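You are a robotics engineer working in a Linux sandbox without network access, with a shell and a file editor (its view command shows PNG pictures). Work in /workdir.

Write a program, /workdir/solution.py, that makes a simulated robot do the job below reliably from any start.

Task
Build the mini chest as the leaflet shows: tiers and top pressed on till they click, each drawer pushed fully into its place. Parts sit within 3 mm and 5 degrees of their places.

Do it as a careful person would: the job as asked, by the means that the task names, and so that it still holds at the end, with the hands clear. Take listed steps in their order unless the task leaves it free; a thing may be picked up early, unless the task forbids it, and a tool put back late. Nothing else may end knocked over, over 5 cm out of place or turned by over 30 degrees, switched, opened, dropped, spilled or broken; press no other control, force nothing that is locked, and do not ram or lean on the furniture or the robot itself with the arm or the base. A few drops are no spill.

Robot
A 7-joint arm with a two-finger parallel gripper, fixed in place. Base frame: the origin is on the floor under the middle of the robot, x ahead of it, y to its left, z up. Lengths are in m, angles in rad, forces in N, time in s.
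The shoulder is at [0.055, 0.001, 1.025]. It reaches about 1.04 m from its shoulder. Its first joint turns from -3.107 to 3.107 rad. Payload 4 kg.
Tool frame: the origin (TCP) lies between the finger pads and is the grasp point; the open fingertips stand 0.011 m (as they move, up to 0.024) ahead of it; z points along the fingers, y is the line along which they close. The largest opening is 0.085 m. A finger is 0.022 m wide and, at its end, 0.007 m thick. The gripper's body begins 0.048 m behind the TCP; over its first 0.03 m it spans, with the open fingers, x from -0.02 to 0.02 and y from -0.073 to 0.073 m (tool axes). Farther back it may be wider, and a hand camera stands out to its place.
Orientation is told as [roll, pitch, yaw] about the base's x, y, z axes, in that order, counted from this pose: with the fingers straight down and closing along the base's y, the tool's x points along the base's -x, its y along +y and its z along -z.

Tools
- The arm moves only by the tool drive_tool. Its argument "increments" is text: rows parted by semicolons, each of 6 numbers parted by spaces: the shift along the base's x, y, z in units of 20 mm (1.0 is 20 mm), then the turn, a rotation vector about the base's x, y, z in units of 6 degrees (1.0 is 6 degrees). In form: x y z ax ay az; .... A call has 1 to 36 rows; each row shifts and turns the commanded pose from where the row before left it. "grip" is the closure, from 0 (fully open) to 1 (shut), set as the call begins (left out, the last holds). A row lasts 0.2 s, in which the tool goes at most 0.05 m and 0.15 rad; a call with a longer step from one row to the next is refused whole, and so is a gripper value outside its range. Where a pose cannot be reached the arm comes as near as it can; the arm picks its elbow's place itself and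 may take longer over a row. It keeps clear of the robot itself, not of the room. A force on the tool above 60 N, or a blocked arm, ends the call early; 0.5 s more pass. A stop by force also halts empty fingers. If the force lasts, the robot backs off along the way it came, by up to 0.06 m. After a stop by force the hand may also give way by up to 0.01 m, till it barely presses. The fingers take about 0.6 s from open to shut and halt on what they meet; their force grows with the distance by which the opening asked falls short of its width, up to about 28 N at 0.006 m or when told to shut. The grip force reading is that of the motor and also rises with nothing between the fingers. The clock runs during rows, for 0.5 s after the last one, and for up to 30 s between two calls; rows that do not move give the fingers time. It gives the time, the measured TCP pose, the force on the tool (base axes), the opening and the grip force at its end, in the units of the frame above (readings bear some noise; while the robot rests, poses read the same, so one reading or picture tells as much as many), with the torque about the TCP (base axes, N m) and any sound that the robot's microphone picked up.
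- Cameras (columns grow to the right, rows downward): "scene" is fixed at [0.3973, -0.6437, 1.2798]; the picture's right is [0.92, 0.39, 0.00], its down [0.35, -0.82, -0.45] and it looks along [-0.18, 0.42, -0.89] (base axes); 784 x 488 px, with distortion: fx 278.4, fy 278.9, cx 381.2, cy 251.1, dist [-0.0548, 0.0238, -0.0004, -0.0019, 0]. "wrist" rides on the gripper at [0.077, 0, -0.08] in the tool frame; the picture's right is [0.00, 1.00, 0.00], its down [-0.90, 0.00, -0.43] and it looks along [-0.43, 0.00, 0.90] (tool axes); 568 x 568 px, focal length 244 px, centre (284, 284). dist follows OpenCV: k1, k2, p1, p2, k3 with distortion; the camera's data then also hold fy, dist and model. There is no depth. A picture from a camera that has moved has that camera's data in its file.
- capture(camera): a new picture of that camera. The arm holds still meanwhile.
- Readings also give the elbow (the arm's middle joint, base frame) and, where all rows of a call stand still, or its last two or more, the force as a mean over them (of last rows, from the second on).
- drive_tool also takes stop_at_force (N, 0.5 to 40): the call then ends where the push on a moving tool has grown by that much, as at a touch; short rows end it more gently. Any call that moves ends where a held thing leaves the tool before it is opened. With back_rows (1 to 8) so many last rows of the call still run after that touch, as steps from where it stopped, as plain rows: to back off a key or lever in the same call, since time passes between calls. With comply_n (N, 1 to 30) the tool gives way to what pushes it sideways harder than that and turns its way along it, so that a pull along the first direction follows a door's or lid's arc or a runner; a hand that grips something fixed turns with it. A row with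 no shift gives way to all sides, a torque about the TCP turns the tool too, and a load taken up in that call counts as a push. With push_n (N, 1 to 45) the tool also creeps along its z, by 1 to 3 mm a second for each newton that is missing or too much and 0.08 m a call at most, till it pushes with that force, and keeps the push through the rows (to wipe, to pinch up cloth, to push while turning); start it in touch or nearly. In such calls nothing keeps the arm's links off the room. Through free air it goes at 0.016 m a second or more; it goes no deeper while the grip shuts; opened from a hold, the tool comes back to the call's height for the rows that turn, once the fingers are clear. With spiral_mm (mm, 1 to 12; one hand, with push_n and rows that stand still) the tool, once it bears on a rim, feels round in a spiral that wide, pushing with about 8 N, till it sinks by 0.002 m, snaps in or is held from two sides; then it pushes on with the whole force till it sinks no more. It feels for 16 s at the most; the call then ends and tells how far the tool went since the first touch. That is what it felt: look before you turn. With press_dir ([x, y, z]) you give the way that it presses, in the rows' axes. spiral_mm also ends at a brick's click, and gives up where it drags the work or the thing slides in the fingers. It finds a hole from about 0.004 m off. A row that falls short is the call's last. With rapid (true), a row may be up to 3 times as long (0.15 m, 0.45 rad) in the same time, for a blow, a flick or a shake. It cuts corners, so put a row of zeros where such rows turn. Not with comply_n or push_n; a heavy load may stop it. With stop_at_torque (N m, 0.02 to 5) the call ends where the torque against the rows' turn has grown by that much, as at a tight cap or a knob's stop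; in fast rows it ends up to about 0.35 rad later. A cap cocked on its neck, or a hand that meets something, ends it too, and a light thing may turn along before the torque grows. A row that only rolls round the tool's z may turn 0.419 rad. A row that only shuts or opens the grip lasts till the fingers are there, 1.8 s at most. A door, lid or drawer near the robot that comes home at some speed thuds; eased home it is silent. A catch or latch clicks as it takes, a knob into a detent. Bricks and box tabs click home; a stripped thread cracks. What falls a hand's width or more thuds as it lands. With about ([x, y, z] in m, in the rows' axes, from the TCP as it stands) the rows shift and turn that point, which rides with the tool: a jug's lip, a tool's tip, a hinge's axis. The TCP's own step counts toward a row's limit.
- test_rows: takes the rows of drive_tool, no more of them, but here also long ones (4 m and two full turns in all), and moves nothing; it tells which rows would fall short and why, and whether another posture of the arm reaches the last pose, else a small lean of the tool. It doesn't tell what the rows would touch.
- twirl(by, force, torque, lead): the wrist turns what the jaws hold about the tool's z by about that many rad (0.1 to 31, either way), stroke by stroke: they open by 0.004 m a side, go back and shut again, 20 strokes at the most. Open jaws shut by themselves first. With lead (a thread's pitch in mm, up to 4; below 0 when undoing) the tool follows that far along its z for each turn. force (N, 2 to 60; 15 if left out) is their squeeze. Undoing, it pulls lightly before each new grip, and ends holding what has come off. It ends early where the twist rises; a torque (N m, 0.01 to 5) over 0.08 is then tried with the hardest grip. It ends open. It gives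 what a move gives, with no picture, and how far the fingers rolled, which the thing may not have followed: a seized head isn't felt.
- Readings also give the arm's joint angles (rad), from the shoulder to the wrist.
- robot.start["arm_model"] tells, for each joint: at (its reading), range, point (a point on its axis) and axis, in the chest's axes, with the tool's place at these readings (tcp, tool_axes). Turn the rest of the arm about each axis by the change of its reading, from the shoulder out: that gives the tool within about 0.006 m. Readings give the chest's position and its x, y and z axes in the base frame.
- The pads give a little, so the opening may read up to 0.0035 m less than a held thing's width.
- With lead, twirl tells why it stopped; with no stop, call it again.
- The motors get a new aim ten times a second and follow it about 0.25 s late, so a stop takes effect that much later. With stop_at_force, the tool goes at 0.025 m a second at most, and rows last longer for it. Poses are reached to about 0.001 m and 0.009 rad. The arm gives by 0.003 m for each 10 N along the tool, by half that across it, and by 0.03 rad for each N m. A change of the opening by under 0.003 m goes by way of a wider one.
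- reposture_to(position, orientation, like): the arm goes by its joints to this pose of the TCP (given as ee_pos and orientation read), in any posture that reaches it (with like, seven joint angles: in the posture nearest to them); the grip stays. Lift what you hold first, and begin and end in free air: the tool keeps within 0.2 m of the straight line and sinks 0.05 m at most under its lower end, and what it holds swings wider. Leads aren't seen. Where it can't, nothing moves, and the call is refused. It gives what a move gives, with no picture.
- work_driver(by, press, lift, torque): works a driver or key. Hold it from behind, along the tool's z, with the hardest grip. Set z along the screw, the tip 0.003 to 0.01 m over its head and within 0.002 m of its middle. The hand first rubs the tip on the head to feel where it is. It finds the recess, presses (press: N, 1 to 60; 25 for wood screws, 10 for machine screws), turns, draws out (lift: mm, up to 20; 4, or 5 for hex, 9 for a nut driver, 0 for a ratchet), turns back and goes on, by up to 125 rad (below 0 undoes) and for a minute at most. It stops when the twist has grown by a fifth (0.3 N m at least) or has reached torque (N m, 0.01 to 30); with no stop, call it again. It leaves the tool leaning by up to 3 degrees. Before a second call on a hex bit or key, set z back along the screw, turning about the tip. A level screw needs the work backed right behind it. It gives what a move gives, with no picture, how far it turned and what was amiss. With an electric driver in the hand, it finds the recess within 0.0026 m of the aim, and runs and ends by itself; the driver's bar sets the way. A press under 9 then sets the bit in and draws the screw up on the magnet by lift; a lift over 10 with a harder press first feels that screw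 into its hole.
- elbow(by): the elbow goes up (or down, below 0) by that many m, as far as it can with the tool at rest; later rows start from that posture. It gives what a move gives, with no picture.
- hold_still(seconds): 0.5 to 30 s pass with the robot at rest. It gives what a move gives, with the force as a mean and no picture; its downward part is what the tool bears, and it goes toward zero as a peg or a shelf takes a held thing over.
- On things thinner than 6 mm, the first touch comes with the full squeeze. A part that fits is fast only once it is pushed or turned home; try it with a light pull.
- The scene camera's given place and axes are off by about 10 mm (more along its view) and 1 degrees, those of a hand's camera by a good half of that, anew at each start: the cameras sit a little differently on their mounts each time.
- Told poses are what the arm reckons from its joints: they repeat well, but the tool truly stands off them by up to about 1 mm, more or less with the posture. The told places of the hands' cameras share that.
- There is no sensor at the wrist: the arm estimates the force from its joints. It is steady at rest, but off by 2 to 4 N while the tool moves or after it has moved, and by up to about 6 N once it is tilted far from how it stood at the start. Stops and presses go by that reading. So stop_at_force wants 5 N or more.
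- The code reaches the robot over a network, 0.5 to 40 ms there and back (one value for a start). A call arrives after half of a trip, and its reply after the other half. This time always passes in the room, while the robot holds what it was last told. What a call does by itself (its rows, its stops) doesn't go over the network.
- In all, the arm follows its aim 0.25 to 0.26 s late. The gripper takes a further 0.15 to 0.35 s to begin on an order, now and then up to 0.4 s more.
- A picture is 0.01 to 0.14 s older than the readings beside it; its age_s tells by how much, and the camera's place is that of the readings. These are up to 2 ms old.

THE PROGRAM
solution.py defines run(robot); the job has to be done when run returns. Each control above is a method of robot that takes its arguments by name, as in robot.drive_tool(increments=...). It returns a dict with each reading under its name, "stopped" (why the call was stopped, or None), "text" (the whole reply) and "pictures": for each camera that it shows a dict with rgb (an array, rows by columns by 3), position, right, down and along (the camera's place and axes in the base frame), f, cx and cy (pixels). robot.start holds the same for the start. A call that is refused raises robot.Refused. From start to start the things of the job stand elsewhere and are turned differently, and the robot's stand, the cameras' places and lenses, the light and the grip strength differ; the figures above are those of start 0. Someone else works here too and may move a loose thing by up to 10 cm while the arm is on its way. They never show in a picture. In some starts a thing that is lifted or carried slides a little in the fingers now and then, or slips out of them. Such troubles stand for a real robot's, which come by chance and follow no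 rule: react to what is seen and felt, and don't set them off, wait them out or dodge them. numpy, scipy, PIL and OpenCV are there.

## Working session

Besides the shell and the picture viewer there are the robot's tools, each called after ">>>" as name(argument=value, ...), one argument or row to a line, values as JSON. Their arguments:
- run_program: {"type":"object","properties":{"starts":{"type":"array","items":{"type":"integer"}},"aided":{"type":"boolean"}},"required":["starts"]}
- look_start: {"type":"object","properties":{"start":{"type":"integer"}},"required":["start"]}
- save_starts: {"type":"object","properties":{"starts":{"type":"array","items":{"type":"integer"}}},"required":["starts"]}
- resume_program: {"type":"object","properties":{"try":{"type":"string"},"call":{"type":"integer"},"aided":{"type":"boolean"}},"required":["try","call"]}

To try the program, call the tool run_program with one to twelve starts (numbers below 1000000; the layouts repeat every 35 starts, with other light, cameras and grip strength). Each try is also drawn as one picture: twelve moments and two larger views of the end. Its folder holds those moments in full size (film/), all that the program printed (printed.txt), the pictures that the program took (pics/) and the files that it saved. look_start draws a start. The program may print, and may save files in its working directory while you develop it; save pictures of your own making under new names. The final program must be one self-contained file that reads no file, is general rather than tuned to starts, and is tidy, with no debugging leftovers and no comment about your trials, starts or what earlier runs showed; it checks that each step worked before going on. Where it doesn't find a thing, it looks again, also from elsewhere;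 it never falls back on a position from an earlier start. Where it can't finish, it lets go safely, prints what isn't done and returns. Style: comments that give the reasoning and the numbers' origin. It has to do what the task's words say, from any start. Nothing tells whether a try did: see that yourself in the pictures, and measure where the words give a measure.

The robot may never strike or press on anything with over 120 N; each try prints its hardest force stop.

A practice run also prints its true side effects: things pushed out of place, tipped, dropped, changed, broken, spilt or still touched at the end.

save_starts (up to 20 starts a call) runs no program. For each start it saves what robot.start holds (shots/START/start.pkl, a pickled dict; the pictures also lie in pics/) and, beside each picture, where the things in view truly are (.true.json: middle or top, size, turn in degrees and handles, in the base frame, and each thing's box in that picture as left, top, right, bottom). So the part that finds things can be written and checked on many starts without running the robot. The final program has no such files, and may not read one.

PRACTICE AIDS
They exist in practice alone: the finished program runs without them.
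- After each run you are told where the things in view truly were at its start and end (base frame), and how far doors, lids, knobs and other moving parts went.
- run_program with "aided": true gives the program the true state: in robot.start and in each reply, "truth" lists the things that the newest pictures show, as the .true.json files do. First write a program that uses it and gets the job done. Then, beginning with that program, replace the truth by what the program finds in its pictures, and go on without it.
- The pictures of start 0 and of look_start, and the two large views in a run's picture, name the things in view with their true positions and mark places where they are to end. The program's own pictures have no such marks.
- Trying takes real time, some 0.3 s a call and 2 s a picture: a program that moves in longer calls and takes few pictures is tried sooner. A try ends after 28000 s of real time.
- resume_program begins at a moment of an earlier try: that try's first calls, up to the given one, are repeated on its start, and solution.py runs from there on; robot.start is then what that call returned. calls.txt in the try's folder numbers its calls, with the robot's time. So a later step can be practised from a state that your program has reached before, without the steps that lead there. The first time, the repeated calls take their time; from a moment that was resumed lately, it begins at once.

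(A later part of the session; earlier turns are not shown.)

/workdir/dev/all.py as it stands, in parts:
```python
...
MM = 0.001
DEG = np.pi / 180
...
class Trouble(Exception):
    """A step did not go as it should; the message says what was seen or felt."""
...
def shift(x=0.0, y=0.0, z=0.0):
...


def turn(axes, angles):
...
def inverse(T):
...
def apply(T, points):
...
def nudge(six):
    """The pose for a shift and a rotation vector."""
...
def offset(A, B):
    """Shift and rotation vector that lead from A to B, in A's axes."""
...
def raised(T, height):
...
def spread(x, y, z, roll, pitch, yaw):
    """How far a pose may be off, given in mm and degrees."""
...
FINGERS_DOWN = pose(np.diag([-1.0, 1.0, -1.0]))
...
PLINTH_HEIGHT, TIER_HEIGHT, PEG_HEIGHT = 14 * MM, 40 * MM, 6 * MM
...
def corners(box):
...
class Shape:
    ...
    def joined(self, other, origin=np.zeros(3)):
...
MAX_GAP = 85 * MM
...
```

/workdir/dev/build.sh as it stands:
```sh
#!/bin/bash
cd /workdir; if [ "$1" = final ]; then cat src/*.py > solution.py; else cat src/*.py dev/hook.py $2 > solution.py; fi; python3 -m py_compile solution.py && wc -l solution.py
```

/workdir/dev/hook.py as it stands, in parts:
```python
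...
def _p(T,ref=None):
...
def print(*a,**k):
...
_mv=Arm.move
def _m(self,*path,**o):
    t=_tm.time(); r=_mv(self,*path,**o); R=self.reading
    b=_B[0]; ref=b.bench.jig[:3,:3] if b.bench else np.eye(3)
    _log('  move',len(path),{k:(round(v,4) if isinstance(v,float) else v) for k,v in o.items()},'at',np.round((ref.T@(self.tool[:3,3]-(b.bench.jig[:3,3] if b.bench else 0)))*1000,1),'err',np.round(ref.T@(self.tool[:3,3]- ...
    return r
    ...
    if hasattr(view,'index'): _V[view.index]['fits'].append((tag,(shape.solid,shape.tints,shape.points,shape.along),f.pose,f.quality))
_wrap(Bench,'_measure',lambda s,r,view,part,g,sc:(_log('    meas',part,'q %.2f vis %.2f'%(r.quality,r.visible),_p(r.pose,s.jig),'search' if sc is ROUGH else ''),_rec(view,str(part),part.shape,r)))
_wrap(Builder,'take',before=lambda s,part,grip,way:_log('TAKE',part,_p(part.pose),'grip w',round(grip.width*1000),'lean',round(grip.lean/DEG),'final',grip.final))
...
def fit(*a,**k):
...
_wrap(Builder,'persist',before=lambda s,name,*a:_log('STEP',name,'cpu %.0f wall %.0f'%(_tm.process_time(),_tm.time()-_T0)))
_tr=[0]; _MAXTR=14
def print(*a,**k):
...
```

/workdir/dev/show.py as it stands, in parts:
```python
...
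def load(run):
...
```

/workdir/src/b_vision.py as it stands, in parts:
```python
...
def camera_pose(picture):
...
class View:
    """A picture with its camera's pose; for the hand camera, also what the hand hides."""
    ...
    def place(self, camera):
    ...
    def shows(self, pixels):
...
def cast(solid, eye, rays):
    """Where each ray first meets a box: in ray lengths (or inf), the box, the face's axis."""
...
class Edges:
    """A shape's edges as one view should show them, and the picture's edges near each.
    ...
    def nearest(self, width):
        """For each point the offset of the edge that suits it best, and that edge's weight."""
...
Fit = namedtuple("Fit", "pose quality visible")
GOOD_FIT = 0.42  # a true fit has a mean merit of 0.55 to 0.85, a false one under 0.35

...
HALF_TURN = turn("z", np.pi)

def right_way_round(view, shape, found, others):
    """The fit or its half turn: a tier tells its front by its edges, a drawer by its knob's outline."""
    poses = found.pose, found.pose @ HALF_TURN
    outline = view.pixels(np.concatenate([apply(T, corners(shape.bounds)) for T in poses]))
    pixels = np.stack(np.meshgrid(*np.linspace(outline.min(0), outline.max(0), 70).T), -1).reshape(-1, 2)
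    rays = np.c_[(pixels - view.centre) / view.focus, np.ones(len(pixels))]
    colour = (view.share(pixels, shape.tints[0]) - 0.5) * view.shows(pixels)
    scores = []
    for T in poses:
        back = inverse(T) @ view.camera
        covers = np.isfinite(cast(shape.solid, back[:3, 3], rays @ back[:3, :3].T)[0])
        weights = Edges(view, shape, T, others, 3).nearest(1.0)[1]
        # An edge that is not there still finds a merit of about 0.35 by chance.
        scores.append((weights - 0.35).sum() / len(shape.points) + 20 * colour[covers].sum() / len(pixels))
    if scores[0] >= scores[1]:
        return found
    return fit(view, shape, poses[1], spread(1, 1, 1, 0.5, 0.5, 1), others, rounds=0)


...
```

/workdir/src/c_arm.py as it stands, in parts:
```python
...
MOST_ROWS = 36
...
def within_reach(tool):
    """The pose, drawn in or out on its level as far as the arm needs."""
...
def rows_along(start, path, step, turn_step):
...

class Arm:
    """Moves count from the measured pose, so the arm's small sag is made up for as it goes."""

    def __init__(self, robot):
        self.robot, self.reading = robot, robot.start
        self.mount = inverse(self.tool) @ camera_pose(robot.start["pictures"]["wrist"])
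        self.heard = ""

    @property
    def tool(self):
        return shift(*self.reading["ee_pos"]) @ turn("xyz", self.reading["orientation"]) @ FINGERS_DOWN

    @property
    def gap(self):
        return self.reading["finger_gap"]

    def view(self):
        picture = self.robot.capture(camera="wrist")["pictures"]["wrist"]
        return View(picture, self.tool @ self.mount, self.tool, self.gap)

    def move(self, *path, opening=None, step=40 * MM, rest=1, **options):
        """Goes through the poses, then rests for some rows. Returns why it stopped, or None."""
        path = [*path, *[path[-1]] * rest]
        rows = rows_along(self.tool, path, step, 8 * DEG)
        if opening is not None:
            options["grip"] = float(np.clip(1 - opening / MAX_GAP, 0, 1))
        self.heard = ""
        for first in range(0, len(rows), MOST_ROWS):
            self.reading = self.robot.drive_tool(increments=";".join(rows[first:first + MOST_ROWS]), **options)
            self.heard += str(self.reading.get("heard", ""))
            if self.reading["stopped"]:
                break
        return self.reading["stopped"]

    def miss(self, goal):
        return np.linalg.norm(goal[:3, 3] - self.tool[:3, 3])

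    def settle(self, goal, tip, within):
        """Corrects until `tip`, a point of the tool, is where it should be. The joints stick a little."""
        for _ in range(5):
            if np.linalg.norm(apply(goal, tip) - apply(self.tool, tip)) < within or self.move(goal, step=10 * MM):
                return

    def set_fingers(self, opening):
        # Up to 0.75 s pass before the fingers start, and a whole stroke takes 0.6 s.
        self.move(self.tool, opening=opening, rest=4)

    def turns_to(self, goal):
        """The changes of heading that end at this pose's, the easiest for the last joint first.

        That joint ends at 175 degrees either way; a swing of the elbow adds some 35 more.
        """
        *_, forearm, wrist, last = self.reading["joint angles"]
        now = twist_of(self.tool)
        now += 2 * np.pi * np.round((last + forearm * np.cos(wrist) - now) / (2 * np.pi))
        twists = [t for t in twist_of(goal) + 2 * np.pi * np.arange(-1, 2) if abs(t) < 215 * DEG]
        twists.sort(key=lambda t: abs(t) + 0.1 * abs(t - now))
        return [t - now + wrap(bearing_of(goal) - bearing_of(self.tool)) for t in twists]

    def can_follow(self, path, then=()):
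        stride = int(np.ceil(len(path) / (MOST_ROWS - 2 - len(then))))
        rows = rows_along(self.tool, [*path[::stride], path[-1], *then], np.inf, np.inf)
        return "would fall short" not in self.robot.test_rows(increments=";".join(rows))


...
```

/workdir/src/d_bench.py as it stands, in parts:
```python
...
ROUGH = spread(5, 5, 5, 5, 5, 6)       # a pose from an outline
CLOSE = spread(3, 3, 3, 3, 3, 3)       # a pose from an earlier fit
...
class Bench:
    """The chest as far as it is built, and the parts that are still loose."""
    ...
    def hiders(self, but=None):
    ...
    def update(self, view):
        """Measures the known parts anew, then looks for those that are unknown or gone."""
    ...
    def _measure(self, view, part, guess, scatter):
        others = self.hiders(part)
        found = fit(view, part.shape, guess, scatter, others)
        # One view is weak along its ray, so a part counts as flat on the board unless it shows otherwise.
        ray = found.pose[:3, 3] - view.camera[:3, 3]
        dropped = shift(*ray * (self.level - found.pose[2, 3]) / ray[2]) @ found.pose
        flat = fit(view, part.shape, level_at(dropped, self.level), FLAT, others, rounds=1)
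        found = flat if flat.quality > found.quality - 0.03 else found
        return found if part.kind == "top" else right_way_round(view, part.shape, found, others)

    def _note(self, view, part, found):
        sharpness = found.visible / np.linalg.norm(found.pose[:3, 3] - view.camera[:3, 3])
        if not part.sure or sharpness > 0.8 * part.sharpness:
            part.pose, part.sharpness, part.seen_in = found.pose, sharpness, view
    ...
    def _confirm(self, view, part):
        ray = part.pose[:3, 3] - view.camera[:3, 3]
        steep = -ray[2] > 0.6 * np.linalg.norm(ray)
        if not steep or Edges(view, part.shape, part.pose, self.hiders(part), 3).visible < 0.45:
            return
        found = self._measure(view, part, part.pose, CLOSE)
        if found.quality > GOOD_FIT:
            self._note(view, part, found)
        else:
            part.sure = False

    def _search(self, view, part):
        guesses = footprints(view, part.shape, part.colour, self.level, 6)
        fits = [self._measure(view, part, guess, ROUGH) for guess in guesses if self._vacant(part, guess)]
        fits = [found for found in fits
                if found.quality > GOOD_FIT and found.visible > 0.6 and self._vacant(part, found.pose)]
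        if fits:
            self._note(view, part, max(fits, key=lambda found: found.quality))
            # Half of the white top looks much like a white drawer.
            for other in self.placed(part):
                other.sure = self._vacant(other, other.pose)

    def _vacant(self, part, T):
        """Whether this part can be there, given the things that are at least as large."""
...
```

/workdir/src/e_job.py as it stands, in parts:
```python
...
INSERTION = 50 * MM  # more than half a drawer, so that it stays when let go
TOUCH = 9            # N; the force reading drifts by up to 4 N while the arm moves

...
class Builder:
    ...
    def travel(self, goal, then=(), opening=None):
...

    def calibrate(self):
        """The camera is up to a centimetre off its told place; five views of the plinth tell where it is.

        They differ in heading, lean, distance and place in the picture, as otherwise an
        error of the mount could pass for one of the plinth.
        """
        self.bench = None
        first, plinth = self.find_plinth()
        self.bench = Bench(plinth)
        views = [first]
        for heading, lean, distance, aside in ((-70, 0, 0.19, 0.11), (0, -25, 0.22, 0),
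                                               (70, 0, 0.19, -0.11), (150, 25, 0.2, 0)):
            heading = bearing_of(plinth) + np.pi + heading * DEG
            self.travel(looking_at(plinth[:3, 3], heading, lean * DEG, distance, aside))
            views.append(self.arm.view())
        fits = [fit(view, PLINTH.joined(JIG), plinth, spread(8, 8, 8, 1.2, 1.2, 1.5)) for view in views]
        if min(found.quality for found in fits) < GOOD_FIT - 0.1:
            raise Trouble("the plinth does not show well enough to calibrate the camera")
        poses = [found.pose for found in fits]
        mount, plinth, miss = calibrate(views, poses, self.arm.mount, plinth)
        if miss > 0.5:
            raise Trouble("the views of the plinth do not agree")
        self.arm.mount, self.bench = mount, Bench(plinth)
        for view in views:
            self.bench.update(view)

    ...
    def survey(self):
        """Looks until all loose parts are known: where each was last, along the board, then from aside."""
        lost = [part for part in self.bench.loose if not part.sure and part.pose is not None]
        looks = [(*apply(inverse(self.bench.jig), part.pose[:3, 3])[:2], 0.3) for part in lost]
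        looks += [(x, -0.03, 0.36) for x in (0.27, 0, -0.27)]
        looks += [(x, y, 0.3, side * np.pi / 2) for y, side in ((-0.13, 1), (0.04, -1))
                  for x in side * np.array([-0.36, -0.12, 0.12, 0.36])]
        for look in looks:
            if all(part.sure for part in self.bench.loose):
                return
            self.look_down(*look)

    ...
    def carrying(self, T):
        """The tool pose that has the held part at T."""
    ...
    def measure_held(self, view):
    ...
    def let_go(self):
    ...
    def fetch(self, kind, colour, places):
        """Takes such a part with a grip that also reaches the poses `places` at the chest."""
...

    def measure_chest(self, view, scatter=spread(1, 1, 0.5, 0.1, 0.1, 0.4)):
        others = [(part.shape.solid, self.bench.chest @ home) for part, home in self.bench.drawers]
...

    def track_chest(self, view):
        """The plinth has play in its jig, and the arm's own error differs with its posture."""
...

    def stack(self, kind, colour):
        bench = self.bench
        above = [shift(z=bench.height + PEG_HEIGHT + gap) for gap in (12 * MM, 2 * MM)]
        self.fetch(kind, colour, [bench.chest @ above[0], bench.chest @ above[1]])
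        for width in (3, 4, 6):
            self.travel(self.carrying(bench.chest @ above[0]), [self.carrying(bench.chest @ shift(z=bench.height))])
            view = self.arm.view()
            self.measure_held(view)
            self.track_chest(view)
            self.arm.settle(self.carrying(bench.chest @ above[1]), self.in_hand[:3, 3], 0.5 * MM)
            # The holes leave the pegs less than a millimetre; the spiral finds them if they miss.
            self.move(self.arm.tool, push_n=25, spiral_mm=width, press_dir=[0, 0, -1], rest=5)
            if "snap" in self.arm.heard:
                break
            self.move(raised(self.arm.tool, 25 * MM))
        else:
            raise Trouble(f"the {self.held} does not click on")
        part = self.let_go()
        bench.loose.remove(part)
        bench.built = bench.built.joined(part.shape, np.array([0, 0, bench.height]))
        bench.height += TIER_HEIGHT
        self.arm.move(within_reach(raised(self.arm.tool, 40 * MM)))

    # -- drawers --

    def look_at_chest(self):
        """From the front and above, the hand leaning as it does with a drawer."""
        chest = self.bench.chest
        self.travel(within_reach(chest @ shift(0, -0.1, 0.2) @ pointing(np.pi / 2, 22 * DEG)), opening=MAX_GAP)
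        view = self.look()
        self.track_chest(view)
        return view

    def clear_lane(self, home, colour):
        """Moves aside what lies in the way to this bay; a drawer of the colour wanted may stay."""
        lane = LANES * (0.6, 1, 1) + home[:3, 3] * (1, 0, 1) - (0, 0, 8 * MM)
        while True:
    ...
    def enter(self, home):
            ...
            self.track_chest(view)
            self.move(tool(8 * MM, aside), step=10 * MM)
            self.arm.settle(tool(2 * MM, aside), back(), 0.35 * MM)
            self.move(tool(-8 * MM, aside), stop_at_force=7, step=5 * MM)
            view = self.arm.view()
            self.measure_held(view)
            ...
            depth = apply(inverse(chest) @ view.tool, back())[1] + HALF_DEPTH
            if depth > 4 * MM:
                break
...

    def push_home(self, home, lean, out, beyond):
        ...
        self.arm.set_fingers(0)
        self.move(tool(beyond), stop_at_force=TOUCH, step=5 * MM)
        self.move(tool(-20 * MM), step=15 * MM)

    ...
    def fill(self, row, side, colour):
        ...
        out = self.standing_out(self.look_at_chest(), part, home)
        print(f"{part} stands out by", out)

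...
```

```bash
cd /workdir; python3 - <<'E'
p='src/c_arm.py'; s=open(p).read()
a=s.index("class Arm:"); b=s.index("    def turns_to")
s=s[:a]+'''class Arm:
    def __init__(self, robot):
        self.robot, self.reading = robot, robot.start
        self.aim = self.tool  # where the rows sent so far are reckoned to hold the tool
        self.mount = inverse(self.tool) @ camera_pose(robot.start["pictures"]["wrist"])
        self.heard = ""       # all sounds since this was last emptied

    @property
    def tool(self):
        return shift(*self.reading["ee_pos"]) @ turn("xyz", self.reading["orientation"]) @ FINGERS_DOWN

    @property
    def gap(self):
        return self.reading["finger_gap"]

    def _listen(self, reply):
        self.heard += str(reply.get("heard", ""))
        return reply

    def view(self):
        picture = self._listen(self.robot.capture(camera="wrist"))["pictures"]["wrist"]
        return View(picture, self.tool @ self.mount, self.tool, self.gap)

    def move(self, *path, opening=None, step=40 * MM, rest=1, **options):
        """Goes through the poses, then rests for some rows. Returns why it stopped, or None."""
        path = [*path, *[path[-1]] * rest]
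        rows = rows_along(self.aim, path, step, 8 * DEG)
        if opening is not None:
            options["grip"] = float(np.clip(1 - opening / MAX_GAP, 0, 1))
        for first in range(0, len(rows), MOST_ROWS):
            increments = ";".join(rows[first:first + MOST_ROWS])
            self.reading = self._listen(self.robot.drive_tool(increments=increments, **options))
            if self.reading["stopped"]:
                break
        # A small miss is partly sag, which lasts, and partly the motors' steps of a tenth
        # of a degree, which do not. So the next move makes up for half of it only.
        small = not self.reading["stopped"] and self.miss(path[-1]) < 2.5 * MM
        self.aim = path[-1] @ nudge(0.5 * offset(path[-1], self.tool)) if small else self.tool
        return self.reading["stopped"]

    def miss(self, goal):
        return np.linalg.norm(goal[:3, 3] - self.tool[:3, 3])

    def set_fingers(self, opening):
        # Up to 0.75 s pass before the fingers start, and a whole stroke takes 0.6 s.
        self.move(self.aim, opening=opening, rest=3)

'''+s[b:]
s=s.replace("rows = rows_along(self.tool, [*path[::stride]","rows = rows_along(self.aim, [*path[::stride]")
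s=s.replace("""not in self.robot.test_rows(increments=";".join(rows))""","""not in self._listen(self.robot.test_rows(increments=";".join(rows)))""")
open(p,'w').write(s)

p='src/b_vision.py'; s=open(p).read()
a=s.index("def right_way_round"); b=s.index("def calibrate")
s=s[:a]+'''def outlines(view, shape, poses, others):
    """Pixels around the shape: the share of its colour in each, and which ones each pose covers."""
    around = view.pixels(np.concatenate([apply(T, corners(shape.bounds)) for T in poses]))
    low, high = np.clip([around.min(0), around.max(0)], 0, view.covered.shape[::-1])
    pixels = np.stack(np.meshgrid(*np.linspace(low, high, 70).T), -1).reshape(-1, 2)
    pixels = pixels[view.shows(pixels)]
    rays = np.c_[(pixels - view.centre) / view.focus, np.ones(len(pixels))]

    def depth(solid, T):
        back = inverse(T) @ view.camera
        return cast(solid, back[:3, 3], rays @ back[:3, :3].T)[0]

    hidden_from = np.min([np.full(len(rays), np.inf), *[depth(*other) for other in others]], 0)
    return view.share(pixels, shape.tints[0]), [depth(shape.solid, T) < hidden_from for T in poses]


def filling(view, shape, T, others):
    """How much of what the shape covers at this pose has its colour."""
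    share, (covers,) = outlines(view, shape, [T], others)
    return share[covers].sum() / max(covers.sum(), 1)


def right_way_round(view, shape, found, others):
    """The fit or its half turn: a tier tells its front by its edges, a drawer by its knob's outline."""
    poses = found.pose, found.pose @ HALF_TURN
    share, covered = outlines(view, shape, poses, others)
    scores = []
    for T, covers in zip(poses, covered):
        weights = Edges(view, shape, T, others, 3).nearest(1.0)[1]
        # An edge that is not there still finds a merit of about 0.35 by chance.
        scores.append((weights - 0.35).sum() / len(shape.points)
                      + 12 * (share[covers] - 0.5).sum() / max(np.any(covered, 0).sum(), 1))
    if scores[0] >= scores[1]:
        return found
    return fit(view, shape, poses[1], spread(1, 1, 1, 0.5, 0.5, 1), others, rounds=0)


'''+s[b:]
open(p,'w').write(s)

p='src/d_bench.py'; s=open(p).read()
s=s.replace("""        found = flat if flat.quality > found.quality - 0.03 else found
        return found if part.kind == "top" else right_way_round(view, part.shape, found, others)
""","""        found = flat if flat.quality > found.quality - 0.03 else found
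        if part.kind != "top":
            found = right_way_round(view, part.shape, found, others)
        # A fit that has caught on the wrong wall hangs partly over something else.
        return found._replace(quality=found.quality * min(1, filling(view, part.shape, found.pose, others) / 0.85) ** 2)
""")
s=s.replace("""        found = self._measure(view, part, part.pose, CLOSE)
        if found.quality > GOOD_FIT:""","""        found = self._measure(view, part, part.pose, CLOSE)
        if found.quality < SURE_FIT:
            found = max(found, self._measure(view, part, part.pose, 1.6 * ROUGH), key=lambda found: found.quality)
        if found.quality > GOOD_FIT:""")
s=s.replace("""                if found.quality > GOOD_FIT and found.visible > 0.6 and self._vacant(part, found.pose)]""","""                if found.quality > (GOOD_FIT if found.visible > 0.8 else SURE_FIT) and found.visible > 0.45
                and self._vacant(part, found.pose)]""")
open(p,'w').write(s)
p='src/b_vision.py'; s=open(p).read()
s=s.replace("GOOD_FIT = 0.42  # a true fit has a mean merit of 0.55 to 0.85, a false one under 0.35","# A true fit has a mean merit of 0.45 to 0.9, a false one seldom over 0.35.\nGOOD_FIT, SURE_FIT = 0.42, 0.62")
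open(p,'w').write(s)

p='src/e_job.py'; s=open(p).read()
a=s.index("        looks += [(x, -0.03, 0.36)"); b=s.index("        for look in looks:")
s=s[:a]+'''        looks += [(x, -0.04, 0.33, np.pi / 2) for x in (0.32, 0.1, -0.14, -0.36)]
        looks += [(x, y, 0.27) for y, side in ((0.07, 1), (-0.15, -1)) for x in side * np.linspace(-0.4, 0.4, 4)]
'''+s[b:]
s=s.replace("def measure_chest(self, view, scatter=spread(1, 1, 0.5, 0.1, 0.1, 0.4)):","def measure_chest(self, view, scatter=spread(1.5, 1.2, 1.2, 0.15, 0.15, 0.4)):")
a=s.index("    def stack(self"); b=s.index("    # -- drawers --")
s=s[:a]+'''    def stack(self, kind, colour):
        bench = self.bench
        seat, hover = shift(z=bench.height), shift(z=bench.height + PEG_HEIGHT + 12 * MM)
        self.fetch(kind, colour, [bench.chest @ hover, bench.chest @ seat])
        for width in (3, 4, 6):
            self.travel(self.carrying(bench.chest @ hover), [self.carrying(bench.chest @ seat)])
            view = self.arm.view()
            self.measure_held(view)
            self.track_chest(view)
            for gap in (6 * MM, 1.5 * MM):
                self.move(self.carrying(raised(bench.chest @ seat, PEG_HEIGHT + gap)), step=10 * MM)
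            # The holes leave the pegs less than a millimetre; the spiral finds them if they miss.
            self.arm.heard = ""
            self.move(self.arm.aim, push_n=PRESS, spiral_mm=width, press_dir=[0, 0, -1], rest=5)
            if "snap" in self.arm.heard:
                break
            self.move(raised(self.arm.tool, 25 * MM))
        else:
            raise Trouble(f"the {self.held} does not click on")
        part = self.let_go()
        bench.loose.remove(part)
        bench.built = bench.built.joined(part.shape, seat[:3, 3])
        bench.height += TIER_HEIGHT
        if kind == "top" or "pop" in self.arm.heard:
            self.press_tight()
        self.arm.move(within_reach(raised(self.arm.tool, 45 * MM)))

    def press_tight(self):
        """Presses with open fingers astride the divider: that twists nothing, and all joints below click."""
        start = self.arm.aim
        self.arm.move(start, push_n=PRESS, press_dir=[0, 0, -1], rest=9)
        self.arm.heard = ""
        # The arm has given by about 15 mm under the press, so that much lifts nothing yet.
        self.arm.move(raised(self.arm.tool, 20 * MM), step=10 * MM)

'''+s[b:]
s=s.replace("TOUCH = 9 ","PRESS = 25           # N; clicks a tier home\nTOUCH = 9 ")
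s=s.replace("""            self.move(tool(8 * MM, aside), step=10 * MM)
            self.arm.settle(tool(2 * MM, aside), back(), 0.35 * MM)
            self.move(tool(-8 * MM, aside), stop_at_force=7, step=5 * MM)
""","""            for gap in (9, 6, 3):
                self.move(tool(gap * MM, aside), step=10 * MM)
            self.move(tool(-6 * MM, aside), stop_at_force=6, step=2 * MM)
""").replace("if depth > 4 * MM:","if depth > 3 * MM:")
s=s.replace("""        self.move(tool(beyond), stop_at_force=TOUCH, step=5 * MM)
""","""        if not self.move(tool(-4 * MM), stop_at_force=TOUCH, step=5 * MM):
            self.move(tool(beyond), stop_at_force=6, step=1.5 * MM)
""")
s=s.replace("""print(f"{part} stands out by", out)""","""print(f"{part} out", None if out is None else round(out / MM, 1))""")
open(p,'w').write(s)
p='dev/hook.py'; s=open(p).read()
s=s.replace("t=_tm.time(); r=_mv(self,*path,**o); R=self.reading","t=_tm.time(); h0=len(self.heard); r=_mv(self,*path,**o); R=self.reading")
s=s.replace("r or '',self.heard,","self.heard[h0:].upper(),(r or '')[:70],")
s=s.replace("'q %.2f vis %.2f'%(r.quality,r.visible),_p(r.pose,s.jig)","'q %.2f vis %.2f fill %.2f'%(r.quality,r.visible,filling(view,part.shape,r.pose,s.hiders(part))),_p(r.pose,s.jig)")
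s=s.replace("_MAXTR=14","_MAXTR=6")
open(p,'w').write(s)
E
dev/build.sh; python3 - <<'E'
import sys; sys.argv=['x']
exec(open('/workdir/dev/show.py').read().split("if __name__")[0])
V,get=load('/workdir/runs/012_start1')
b=Bench(shift(.4563,-.4067,.727)@turn('z',-135.1*DEG)); t=time.time()
m=None
for i in range(5):
    v=get(i); v.place(v.camera@np.eye(4)); b.update(v)
print(time.time()-t,[(str(p),p.sure) for p in b.loose])
E
```

```text
1442 solution.py
6.381121635437012 [('purple tier', np.True_), ('teal tier', False), ('pink tier', True), ('white top', True), ('yellow drawer', np.True_), ('white drawer', np.True_), ('orange drawer', np.True_), ('yellow drawer', False), ('white drawer', True), ('orange drawer', True)]
```

>>> run_program(
  starts=[1,2,3,4],
)

```text
start 1: the program ran to its end; ended at 343 s after 255 calls; force stops 0; side effects: none; picture: runs/013_start1/film.png
truly, at the start (base frame, m): little yellow drawer middle [0.259, -0.747, 0.744], turned -5.0 degrees; little white drawer middle [0.427, -0.183, 0.744], turned -28.0 degrees; little orange drawer middle [0.629, -0.12, 0.744], turned -45.0 degrees; little yellow drawer middle [0.544, -0.067, 0.744], turned -138.0 degrees; little white drawer middle [0.163, -0.677, 0.741], turned -56.0 degrees; little orange drawer middle [0.359, -0.502, 0.744], turned 139.0 degrees; purple drawer tier middle [0.087, -0.547, 0.752], turned -7.0 degrees; teal drawer tier middle [0.727, -0.227, 0.752], turned 95.0 degrees; pink drawer tier middle [0.332, -0.307, 0.752], turned 104.0 degrees; trinket top middle [0.58, -0.304, 0.738], turned -45.0 degrees; blue project board middle [0.414, -0.364, 0.729], turned -135.0 degrees; drawer plinth middle [0.456, -0.406, 0.739], turned -135.0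 degrees; mini chest leaflet middle [0.612, -0.577, 0.853], turned -131.0 degrees
truly, at the end (base frame, m): little yellow drawer middle [0.259, -0.747, 0.744], turned -5.0 degrees; little white drawer middle [0.427, -0.183, 0.744], turned -28.0 degrees; little orange drawer middle [0.629, -0.12, 0.744], turned -45.0 degrees; little yellow drawer middle [0.544, -0.067, 0.744], turned -138.0 degrees; little white drawer middle [0.163, -0.677, 0.741], turned -56.0 degrees; little orange drawer middle [0.359, -0.502, 0.744], turned 139.0 degrees; purple drawer tier middle [0.457, -0.407, 0.766], turned -135.0 degrees; teal drawer tier middle [0.457, -0.407, 0.806], turned -135.0 degrees; pink drawer tier middle [0.457, -0.407, 0.846], turned -135.0 degrees; trinket top middle [0.568, -0.304, 0.738], turned -45.0 degrees; drawer plinth middle [0.457, -0.407, 0.739], turned -135.0 degrees; blue project board middle [0.414, -0.364, 0.729], turned -135.0 degrees; mini chest leaflet middle [0.612, -0.577, 0.853], turned -131.0 degrees
top: the white top cannot be taken so that it can be built in
top: the white top cannot be taken so that it can be built in
top: the white top cannot be taken so that it can be built in
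top: the white top cannot be taken so that it can be built in
top: the white top cannot be taken so that it can be built in
top: the white top cannot be taken so that it can be built in
Traceback (most recent call last):
  File "solution.py", line 1355, in persist
    step(*arguments)
    ~~~~^^^^^^^^^^^^
  File "solution.py", line 1223, in stack
    self.fetch(kind, colour, [bench.chest @ hover, bench.chest @ seat])
    ~~~~~~~~~~^^^^^^^^^^^^^^^^^^^^^^^^^^^^^^^^^^^^^^^^^^^^^^^^^^^^^^^^^
  File "solution.py", line 1203, in fetch
    raise Trouble(f"the {colour} {kind} cannot be taken so that it can be built in")
<run_path>.Trouble: the white top cannot be taken so that it can be built in

During handling of the above exception, another exception occurred:

Traceback (most recent call last):
  File "solution.py", line 1439, in run
    try: b.build()
         ~~~~~~~^^
  File "solution.py", line 1368, in build
    if not self.persist(*step):
           ~~~~~~~~~~~~^^^^^^^
  File "solution.py", line 1411, in g
    r=f(self,*a,**k)
  File "solution.py", line 1358, in persist
    print(f"{name}: {trouble}")
    ~~~~~^^^^^^^^^^^^^^^^^^^^^^
  File "solution.py", line 1433, in print
    if _tr[0]>_MAXTR: raise RuntimeError('too many troubles')
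                      ^^^^^^^^^^^^^^^^^^^^^^^^^^^^^^^^^^^^^^^
RuntimeError: too many troubles

start 2: the program ran to its end; ended at 386 s after 259 calls; force stops 0; side effects: none; picture: runs/013_start2/film.png
truly, at the start (base frame, m): little yellow drawer middle [0.285, -0.821, 0.74], turned 20.0 degrees; little white drawer middle [0.507, -0.227, 0.744], turned -146.0 degrees; little orange drawer middle [0.679, -0.202, 0.744], turned -24.0 degrees; little yellow drawer middle [0.608, -0.077, 0.743], turned 137.0 degrees; little white drawer middle [0.254, -0.64, 0.744], turned 123.0 degrees; little orange drawer middle [0.425, -0.621, 0.744], turned 145.0 degrees; purple drawer tier middle [0.279, -0.474, 0.752], turned -32.0 degrees; teal drawer tier middle [0.766, -0.281, 0.752], turned -135.0 degrees; pink drawer tier middle [0.423, -0.324, 0.752], turned -157.0 degrees; trinket top middle [0.651, -0.375, 0.738], turned -45.0 degrees; blue project board middle [0.484, -0.435, 0.729], turned -135.0 degrees; drawer plinth middle [0.527, -0.477, 0.739], turned -135.0 degrees
truly, at the end (base frame, m): little yellow drawer middle [0.285, -0.821, 0.74], turned 20.0 degrees; little white drawer middle [0.507, -0.227, 0.744], turned -146.0 degrees; little orange drawer middle [0.679, -0.202, 0.744], turned -24.0 degrees; little yellow drawer middle [0.608, -0.077, 0.743], turned 137.0 degrees; little white drawer middle [0.254, -0.64, 0.744], turned 123.0 degrees; little orange drawer middle [0.425, -0.621, 0.744], turned 145.0 degrees; purple drawer tier middle [0.527, -0.478, 0.766], turned -134.0 degrees; teal drawer tier middle [0.527, -0.478, 0.806], turned -134.0 degrees; pink drawer tier middle [0.527, -0.478, 0.846], turned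 -134.0 degrees; trinket top middle [0.638, -0.376, 0.738], turned -45.0 degrees; drawer plinth middle [0.527, -0.477, 0.739], turned -134.0 degrees; blue project board middle [0.484, -0.435, 0.729], turned -135.0 degrees; mini chest leaflet middle [0.678, -0.634, 0.853], turned -136.0 degrees
top: the white top cannot be taken so that it can be built in
top: the white top cannot be taken so that it can be built in
top: the white top cannot be taken so that it can be built in
top: the white top cannot be taken so that it can be built in
top: the white top cannot be taken so that it can be built in
top: the white top cannot be taken so that it can be built in
Traceback (most recent call last):
  File "solution.py", line 1355, in persist
    step(*arguments)
    ~~~~^^^^^^^^^^^^
  File "solution.py", line 1223, in stack
    self.fetch(kind, colour, [bench.chest @ hover, bench.chest @ seat])
    ~~~~~~~~~~^^^^^^^^^^^^^^^^^^^^^^^^^^^^^^^^^^^^^^^^^^^^^^^^^^^^^^^^^
  File "solution.py", line 1203, in fetch
    raise Trouble(f"the {colour} {kind} cannot be taken so that it can be built in")
<run_path>.Trouble: the white top cannot be taken so that it can be built in

During handling of the above exception, another exception occurred:

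Traceback (most recent call last):
  File "solution.py", line 1439, in run
    try: b.build()
         ~~~~~~~^^
  File "solution.py", line 1368, in build
    if not self.persist(*step):
           ~~~~~~~~~~~~^^^^^^^
  File "solution.py", line 1411, in g
    r=f(self,*a,**k)
  File "solution.py", line 1358, in persist
    print(f"{name}: {trouble}")
    ~~~~~^^^^^^^^^^^^^^^^^^^^^^
  File "solution.py", line 1433, in print
    if _tr[0]>_MAXTR: raise RuntimeError('too many troubles')
                      ^^^^^^^^^^^^^^^^^^^^^^^^^^^^^^^^^^^^^^^
RuntimeError: too many troubles

start 3: the program ran to its end; ended at 380 s after 266 calls; force stops 0; side effects: none; picture: runs/013_start3/film.png
truly, at the start (base frame, m): little yellow drawer middle [0.267, -0.746, 0.743], turned 174.0 degrees; little white drawer middle [0.381, -0.259, 0.744], turned -114.0 degrees; little orange drawer middle [0.61, -0.221, 0.744], turned -27.0 degrees; little yellow drawer middle [0.537, -0.066, 0.744], turned -37.0 degrees; little white drawer middle [0.015, -0.612, 0.741], turned 126.0 degrees; little orange drawer middle [0.179, -0.691, 0.744], turned 134.0 degrees; purple drawer tier middle [0.207, -0.472, 0.752], turned -135.0 degrees; teal drawer tier middle [0.733, -0.316, 0.749], turned -156.0 degrees; pink drawer tier middle [0.29, -0.602, 0.752], turned -42.0 degrees; trinket top middle [0.545, -0.339, 0.738], turned -45.0 degrees; drawer plinth middle [0.421, -0.442, 0.739], turned -135.0 degrees; blue project board middle [0.378, -0.399, 0.729], turned -135.0 degrees; mini chest leaflet middle [0.577, -0.616, 0.853], turned -132.0 degrees
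truly, at the end (base frame, m): little yellow drawer middle [0.267, -0.746, 0.743], turned 174.0 degrees; little white drawer middle [0.381, -0.259, 0.744], turned -114.0 degrees; little orange drawer middle [0.61, -0.221, 0.744], turned -27.0 degrees; little yellow drawer middle [0.537, -0.066, 0.744], turned -37.0 degrees; little white drawer middle [0.015, -0.612, 0.741], turned 126.0 degrees; little orange drawer middle [0.179, -0.691, 0.744], turned 134.0 degrees; purple drawer tier middle [0.421, -0.442, 0.766], turned -135.0 degrees; teal drawer tier middle [0.421, -0.442, 0.806], turned -135.0 degrees; pink drawer tier middle [0.421, -0.442, 0.846], turned -135.0 degrees; trinket top middle [0.532, -0.34, 0.738], turned -45.0 degrees; drawer plinth middle [0.421, -0.442, 0.739], turned -135.0 degrees; blue project board middle [0.378, -0.399, 0.729], turned -135.0 degrees; mini chest leaflet middle [0.577, -0.616, 0.853], turned -132.0 degrees
top: the white top cannot be taken so that it can be built in
top: the white top cannot be taken so that it can be built in
top: the white top cannot be taken so that it can be built in
top: the white top cannot be taken so that it can be built in
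top: the white top cannot be taken so that it can be built in
top: the white top cannot be taken so that it can be built in
Traceback (most recent call last):
  File "solution.py", line 1355, in persist
    step(*arguments)
    ~~~~^^^^^^^^^^^^
  File "solution.py", line 1223, in stack
    self.fetch(kind, colour, [bench.chest @ hover, bench.chest @ seat])
    ~~~~~~~~~~^^^^^^^^^^^^^^^^^^^^^^^^^^^^^^^^^^^^^^^^^^^^^^^^^^^^^^^^^
  File "solution.py", line 1203, in fetch
    raise Trouble(f"the {colour} {kind} cannot be taken so that it can be built in")
<run_path>.Trouble: the white top cannot be taken so that it can be built in

During handling of the above exception, another exception occurred:

Traceback (most recent call last):
  File "solution.py", line 1439, in run
    try: b.build()
         ~~~~~~~^^
  File "solution.py", line 1368, in build
    if not self.persist(*step):
           ~~~~~~~~~~~~^^^^^^^
  File "solution.py", line 1411, in g
    r=f(self,*a,**k)
  File "solution.py", line 1358, in persist
    print(f"{name}: {trouble}")
    ~~~~~^^^^^^^^^^^^^^^^^^^^^^
  File "solution.py", line 1433, in print
    if _tr[0]>_MAXTR: raise RuntimeError('too many troubles')
                      ^^^^^^^^^^^^^^^^^^^^^^^^^^^^^^^^^^^^^^^
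RuntimeError: too many troubles

start 4: the program ran to its end; ended at 337 s after 242 calls; force stops 0; side effects: none; picture: runs/013_start4/film.png
truly, at the start (base frame, m): little yellow drawer middle [0.211, -0.741, 0.744], turned 70.0 degrees; little white drawer middle [0.362, -0.323, 0.744], turned 112.0 degrees; little orange drawer middle [0.629, -0.191, 0.744], turned -45.0 degrees; little yellow drawer middle [0.587, -0.097, 0.744], turned -126.0 degrees; little white drawer middle [0.148, -0.52, 0.744], turned -58.0 degrees; little orange drawer middle [0.097, -0.622, 0.744], turned 57.0 degrees; purple drawer tier middle [0.292, -0.444, 0.752], turned -66.0 degrees; teal drawer tier middle [0.743, -0.332, 0.752], turned 124.0 degrees; pink drawer tier middle [0.345, -0.609, 0.752], turned -135.0 degrees; trinket top middle [0.58, -0.375, 0.738], turned -45.0 degrees; blue project board middle [0.414, -0.435, 0.729], turned -135.0 degrees; drawer plinth middle [0.456, -0.477, 0.739], turned -135.0 degrees
truly, at the end (base frame, m): little yellow drawer middle [0.211, -0.741, 0.744], turned 70.0 degrees; little white drawer middle [0.362, -0.323, 0.744], turned 112.0 degrees; little orange drawer middle [0.629, -0.191, 0.744], turned -45.0 degrees; little white drawer middle [0.148, -0.52, 0.744], turned -58.0 degrees; little orange drawer middle [0.097, -0.622, 0.744], turned 57.0 degrees; purple drawer tier middle [0.457, -0.478, 0.766], turned -135.0 degrees; teal drawer tier middle [0.457, -0.478, 0.806], turned -135.0 degrees; pink drawer tier middle [0.457, -0.478, 0.846], turned -135.0 degrees; trinket top middle [0.567, -0.375, 0.738], turned -45.0 degrees; drawer plinth middle [0.457, -0.478, 0.739], turned -135.0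 degrees; blue project board middle [0.414, -0.435, 0.729], turned -135.0 degrees; mini chest leaflet middle [0.615, -0.632, 0.853], turned -137.0 degrees
teal tier: the teal tier slipped out of the fingers
top: the white top cannot be taken so that it can be built in
top: the white top cannot be taken so that it can be built in
top: the white top cannot be taken so that it can be built in
top: the white top cannot be taken so that it can be built in
top: the white top cannot be taken so that it can be built in
Traceback (most recent call last):
  File "solution.py", line 1355, in persist
    step(*arguments)
    ~~~~^^^^^^^^^^^^
  File "solution.py", line 1223, in stack
    self.fetch(kind, colour, [bench.chest @ hover, bench.chest @ seat])
    ~~~~~~~~~~^^^^^^^^^^^^^^^^^^^^^^^^^^^^^^^^^^^^^^^^^^^^^^^^^^^^^^^^^
  File "solution.py", line 1203, in fetch
    raise Trouble(f"the {colour} {kind} cannot be taken so that it can be built in")
<run_path>.Trouble: the white top cannot be taken so that it can be built in

During handling of the above exception, another exception occurred:

Traceback (most recent call last):
  File "solution.py", line 1439, in run
    try: b.build()
         ~~~~~~~^^
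  File "solution.py", line 1368, in build
    if not self.persist(*step):
           ~~~~~~~~~~~~^^^^^^^
  File "solution.py", line 1411, in g
    r=f(self,*a,**k)
  File "solution.py", line 1358, in persist
    print(f"{name}: {trouble}")
    ~~~~~^^^^^^^^^^^^^^^^^^^^^^
  File "solution.py", line 1433, in print
    if _tr[0]>_MAXTR: raise RuntimeError('too many troubles')
                      ^^^^^^^^^^^^^^^^^^^^^^^^^^^^^^^^^^^^^^^
RuntimeError: too many troubles
```

```bash
cd /workdir; ls; ls runs | tail -20; wc -l src/*.py dev/*.py; cat dev/build.sh; cat dev/hook.py
```

```text
__pycache__
dev
pics
runs
shots
solution.py
src
start0
002_start1
004_start1
005_start1
006_start1
007_start1
008_start1
009_start1
010_start1
011_start1
012_start1
012_start2
013_start1
013_start2
013_start3
013_start4
   261 src/a_head.py
   324 src/b_vision.py
   129 src/c_arm.py
   214 src/d_bench.py
   447 src/e_job.py
  1375 dev/all.py
    32 dev/col.py
    94 dev/geo.py
    95 dev/geo2.py
    18 dev/grip.py
    67 dev/hook.py
    15 dev/leaf.py
    33 dev/lib0.py
    11 dev/mont.py
    16 dev/rect.py
    11 dev/sheet.py
    14 dev/show.py
    25 dev/t1.py
     9 dev/t2.py
    25 dev/t3.py
    20 dev/util.py
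    46 dev/vis0.py
    22 dev/x1.py
  3303 total
#!/bin/bash
cd /workdir; if [ "$1" = final ]; then cat src/*.py > solution.py; else cat src/*.py dev/hook.py $2 > solution.py; fi; python3 -m py_compile solution.py && wc -l solution.py


# ======================= development hook =======================
import pickle as _pk, time as _tm, traceback as _tb
_LOG=open('log.txt','w'); _V=[]; _B=[None]
def _log(*a):
    b=_B[0]; print('%6.1f'%(b.arm.reading.get('time',0) if b else 0),*a,file=_LOG); _LOG.flush()
def _p(T,ref=None):
    b=_B[0]
    if ref is None: ref=b.bench.jig if b.bench else np.eye(4)
    D=inverse(ref)@T; e=Rotation.from_matrix(D[:3,:3]).as_euler('xyz',degrees=True)
    return '(%.1f %.1f %.1f | %.1f %.1f %.1f)'%(*(D[:3,3]*1000),*e)
_print=print
def print(*a,**k):
    if 'file' not in k: _log('PRINT',*a)
    _print(*a,**k)
_view=Arm.view
def _v(self):
    v=_view(self); v.index=len(_V); _V.append(dict(tool=v.tool,gap=v.gap,camera=v.camera,fits=[],pic={k:x for k,x in v.picture.items() if k!='rgb'})); _log('view',v.index); return v
Arm.view=_v
_mv=Arm.move
def _m(self,*path,**o):
    t=_tm.time(); h0=len(self.heard); r=_mv(self,*path,**o); R=self.reading
    b=_B[0]; ref=b.bench.jig[:3,:3] if b.bench else np.eye(3)
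    _log('  move',len(path),{k:(round(v,4) if isinstance(v,float) else v) for k,v in o.items()},'at',np.round((ref.T@(self.tool[:3,3]-(b.bench.jig[:3,3] if b.bench else 0)))*1000,1),'err',np.round(ref.T@(self.tool[:3,3]-path[-1][:3,3])*1000,1),'F',np.round(ref.T@np.array(R['ft_force']),1),'gap',R['finger_gap'],'q7',R['joint angles'][6],'elb',R['elbow'][2],self.heard[h0:].upper(),(r or '')[:70],'%.1fs'%(_tm.time()-t))
    return r
Arm.move=_m
_cf=Arm.can_follow
def _c(self,path,then=()):
    t=_tm.time(); r=_cf(self,path,then); _log('  test',r,'%.1fs'%(_tm.time()-t)); return r
Arm.can_follow=_c
def _wrap(cls,name,after=None,before=None):
    f=getattr(cls,name)
    def g(self,*a,**k):
        if before: before(self,*a,**k)
        r=f(self,*a,**k)
        if after: after(self,r,*a,**k)
        return r
    setattr(cls,name,g)
def _rec(view,tag,shape,f):
    if hasattr(view,'index'): _V[view.index]['fits'].append((tag,(shape.solid,shape.tints,shape.points,shape.along),f.pose,f.quality))
_wrap(Bench,'_measure',lambda s,r,view,part,g,sc:(_log('    meas',part,'q %.2f vis %.2f fill %.2f'%(r.quality,r.visible,filling(view,part.shape,r.pose,s.hiders(part))),_p(r.pose,s.jig),'search' if sc is ROUGH else ''),_rec(view,str(part),part.shape,r)))
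_wrap(Builder,'take',before=lambda s,part,grip,way:_log('TAKE',part,_p(part.pose),'grip w',round(grip.width*1000),'lean',round(grip.lean/DEG),'final',grip.final))
_wrap(Builder,'put_down',before=lambda s,spot:_log('PUT',s.held,_p(spot)))
_fit=fit; _last=[None]
def fit(*a,**k):
    _last[0]=r=_fit(*a,**k); return r
_wrap(Builder,'measure_held',lambda s,r,view:(_log('    held q %.2f vis %.2f'%_last[0][1:],_p(s.in_hand,inverse(s.grip.pose)),'in chest',_p(view.tool@s.in_hand,s.bench.chest)),_rec(view,'held',s.held.shape,_last[0])))
_wrap(Builder,'measure_chest',lambda s,r,view,*a:(_log('    chest q %.2f vis %.2f'%r[1:],_p(r.pose)),_rec(view,'chest',s.bench.built,r)))
_wrap(Builder,'calibrate',lambda s,r:_log('CAL',_p(s.bench.jig,np.eye(4)),_p(s.arm.mount,_M0[0])))
_wrap(Builder,'persist',before=lambda s,name,*a:_log('STEP',name,'cpu %.0f wall %.0f'%(_tm.process_time(),_tm.time()-_T0)))
_tr=[0]; _MAXTR=6
def print(*a,**k):
    if 'file' not in k:
        _log('PRINT',*a)
        if ': ' in str(a[0]) and 'Traceback' not in str(a[0]):
            _tr[0]+=1
            if _tr[0]>_MAXTR: raise RuntimeError('too many troubles')
    _print(*a,**k)
np.set_printoptions(suppress=True)
_M0=[None]; _T0=_tm.time()
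def run(robot):
    b=_B[0]=Builder(robot); _M0[0]=b.arm.mount
    try: b.build()
    except Exception: print(_tb.format_exc())
    _log('END cpu %.0f wall %.0f'%(_tm.process_time(),_tm.time()-_T0))
    _pk.dump(_V,open('views.pkl','wb'))
```

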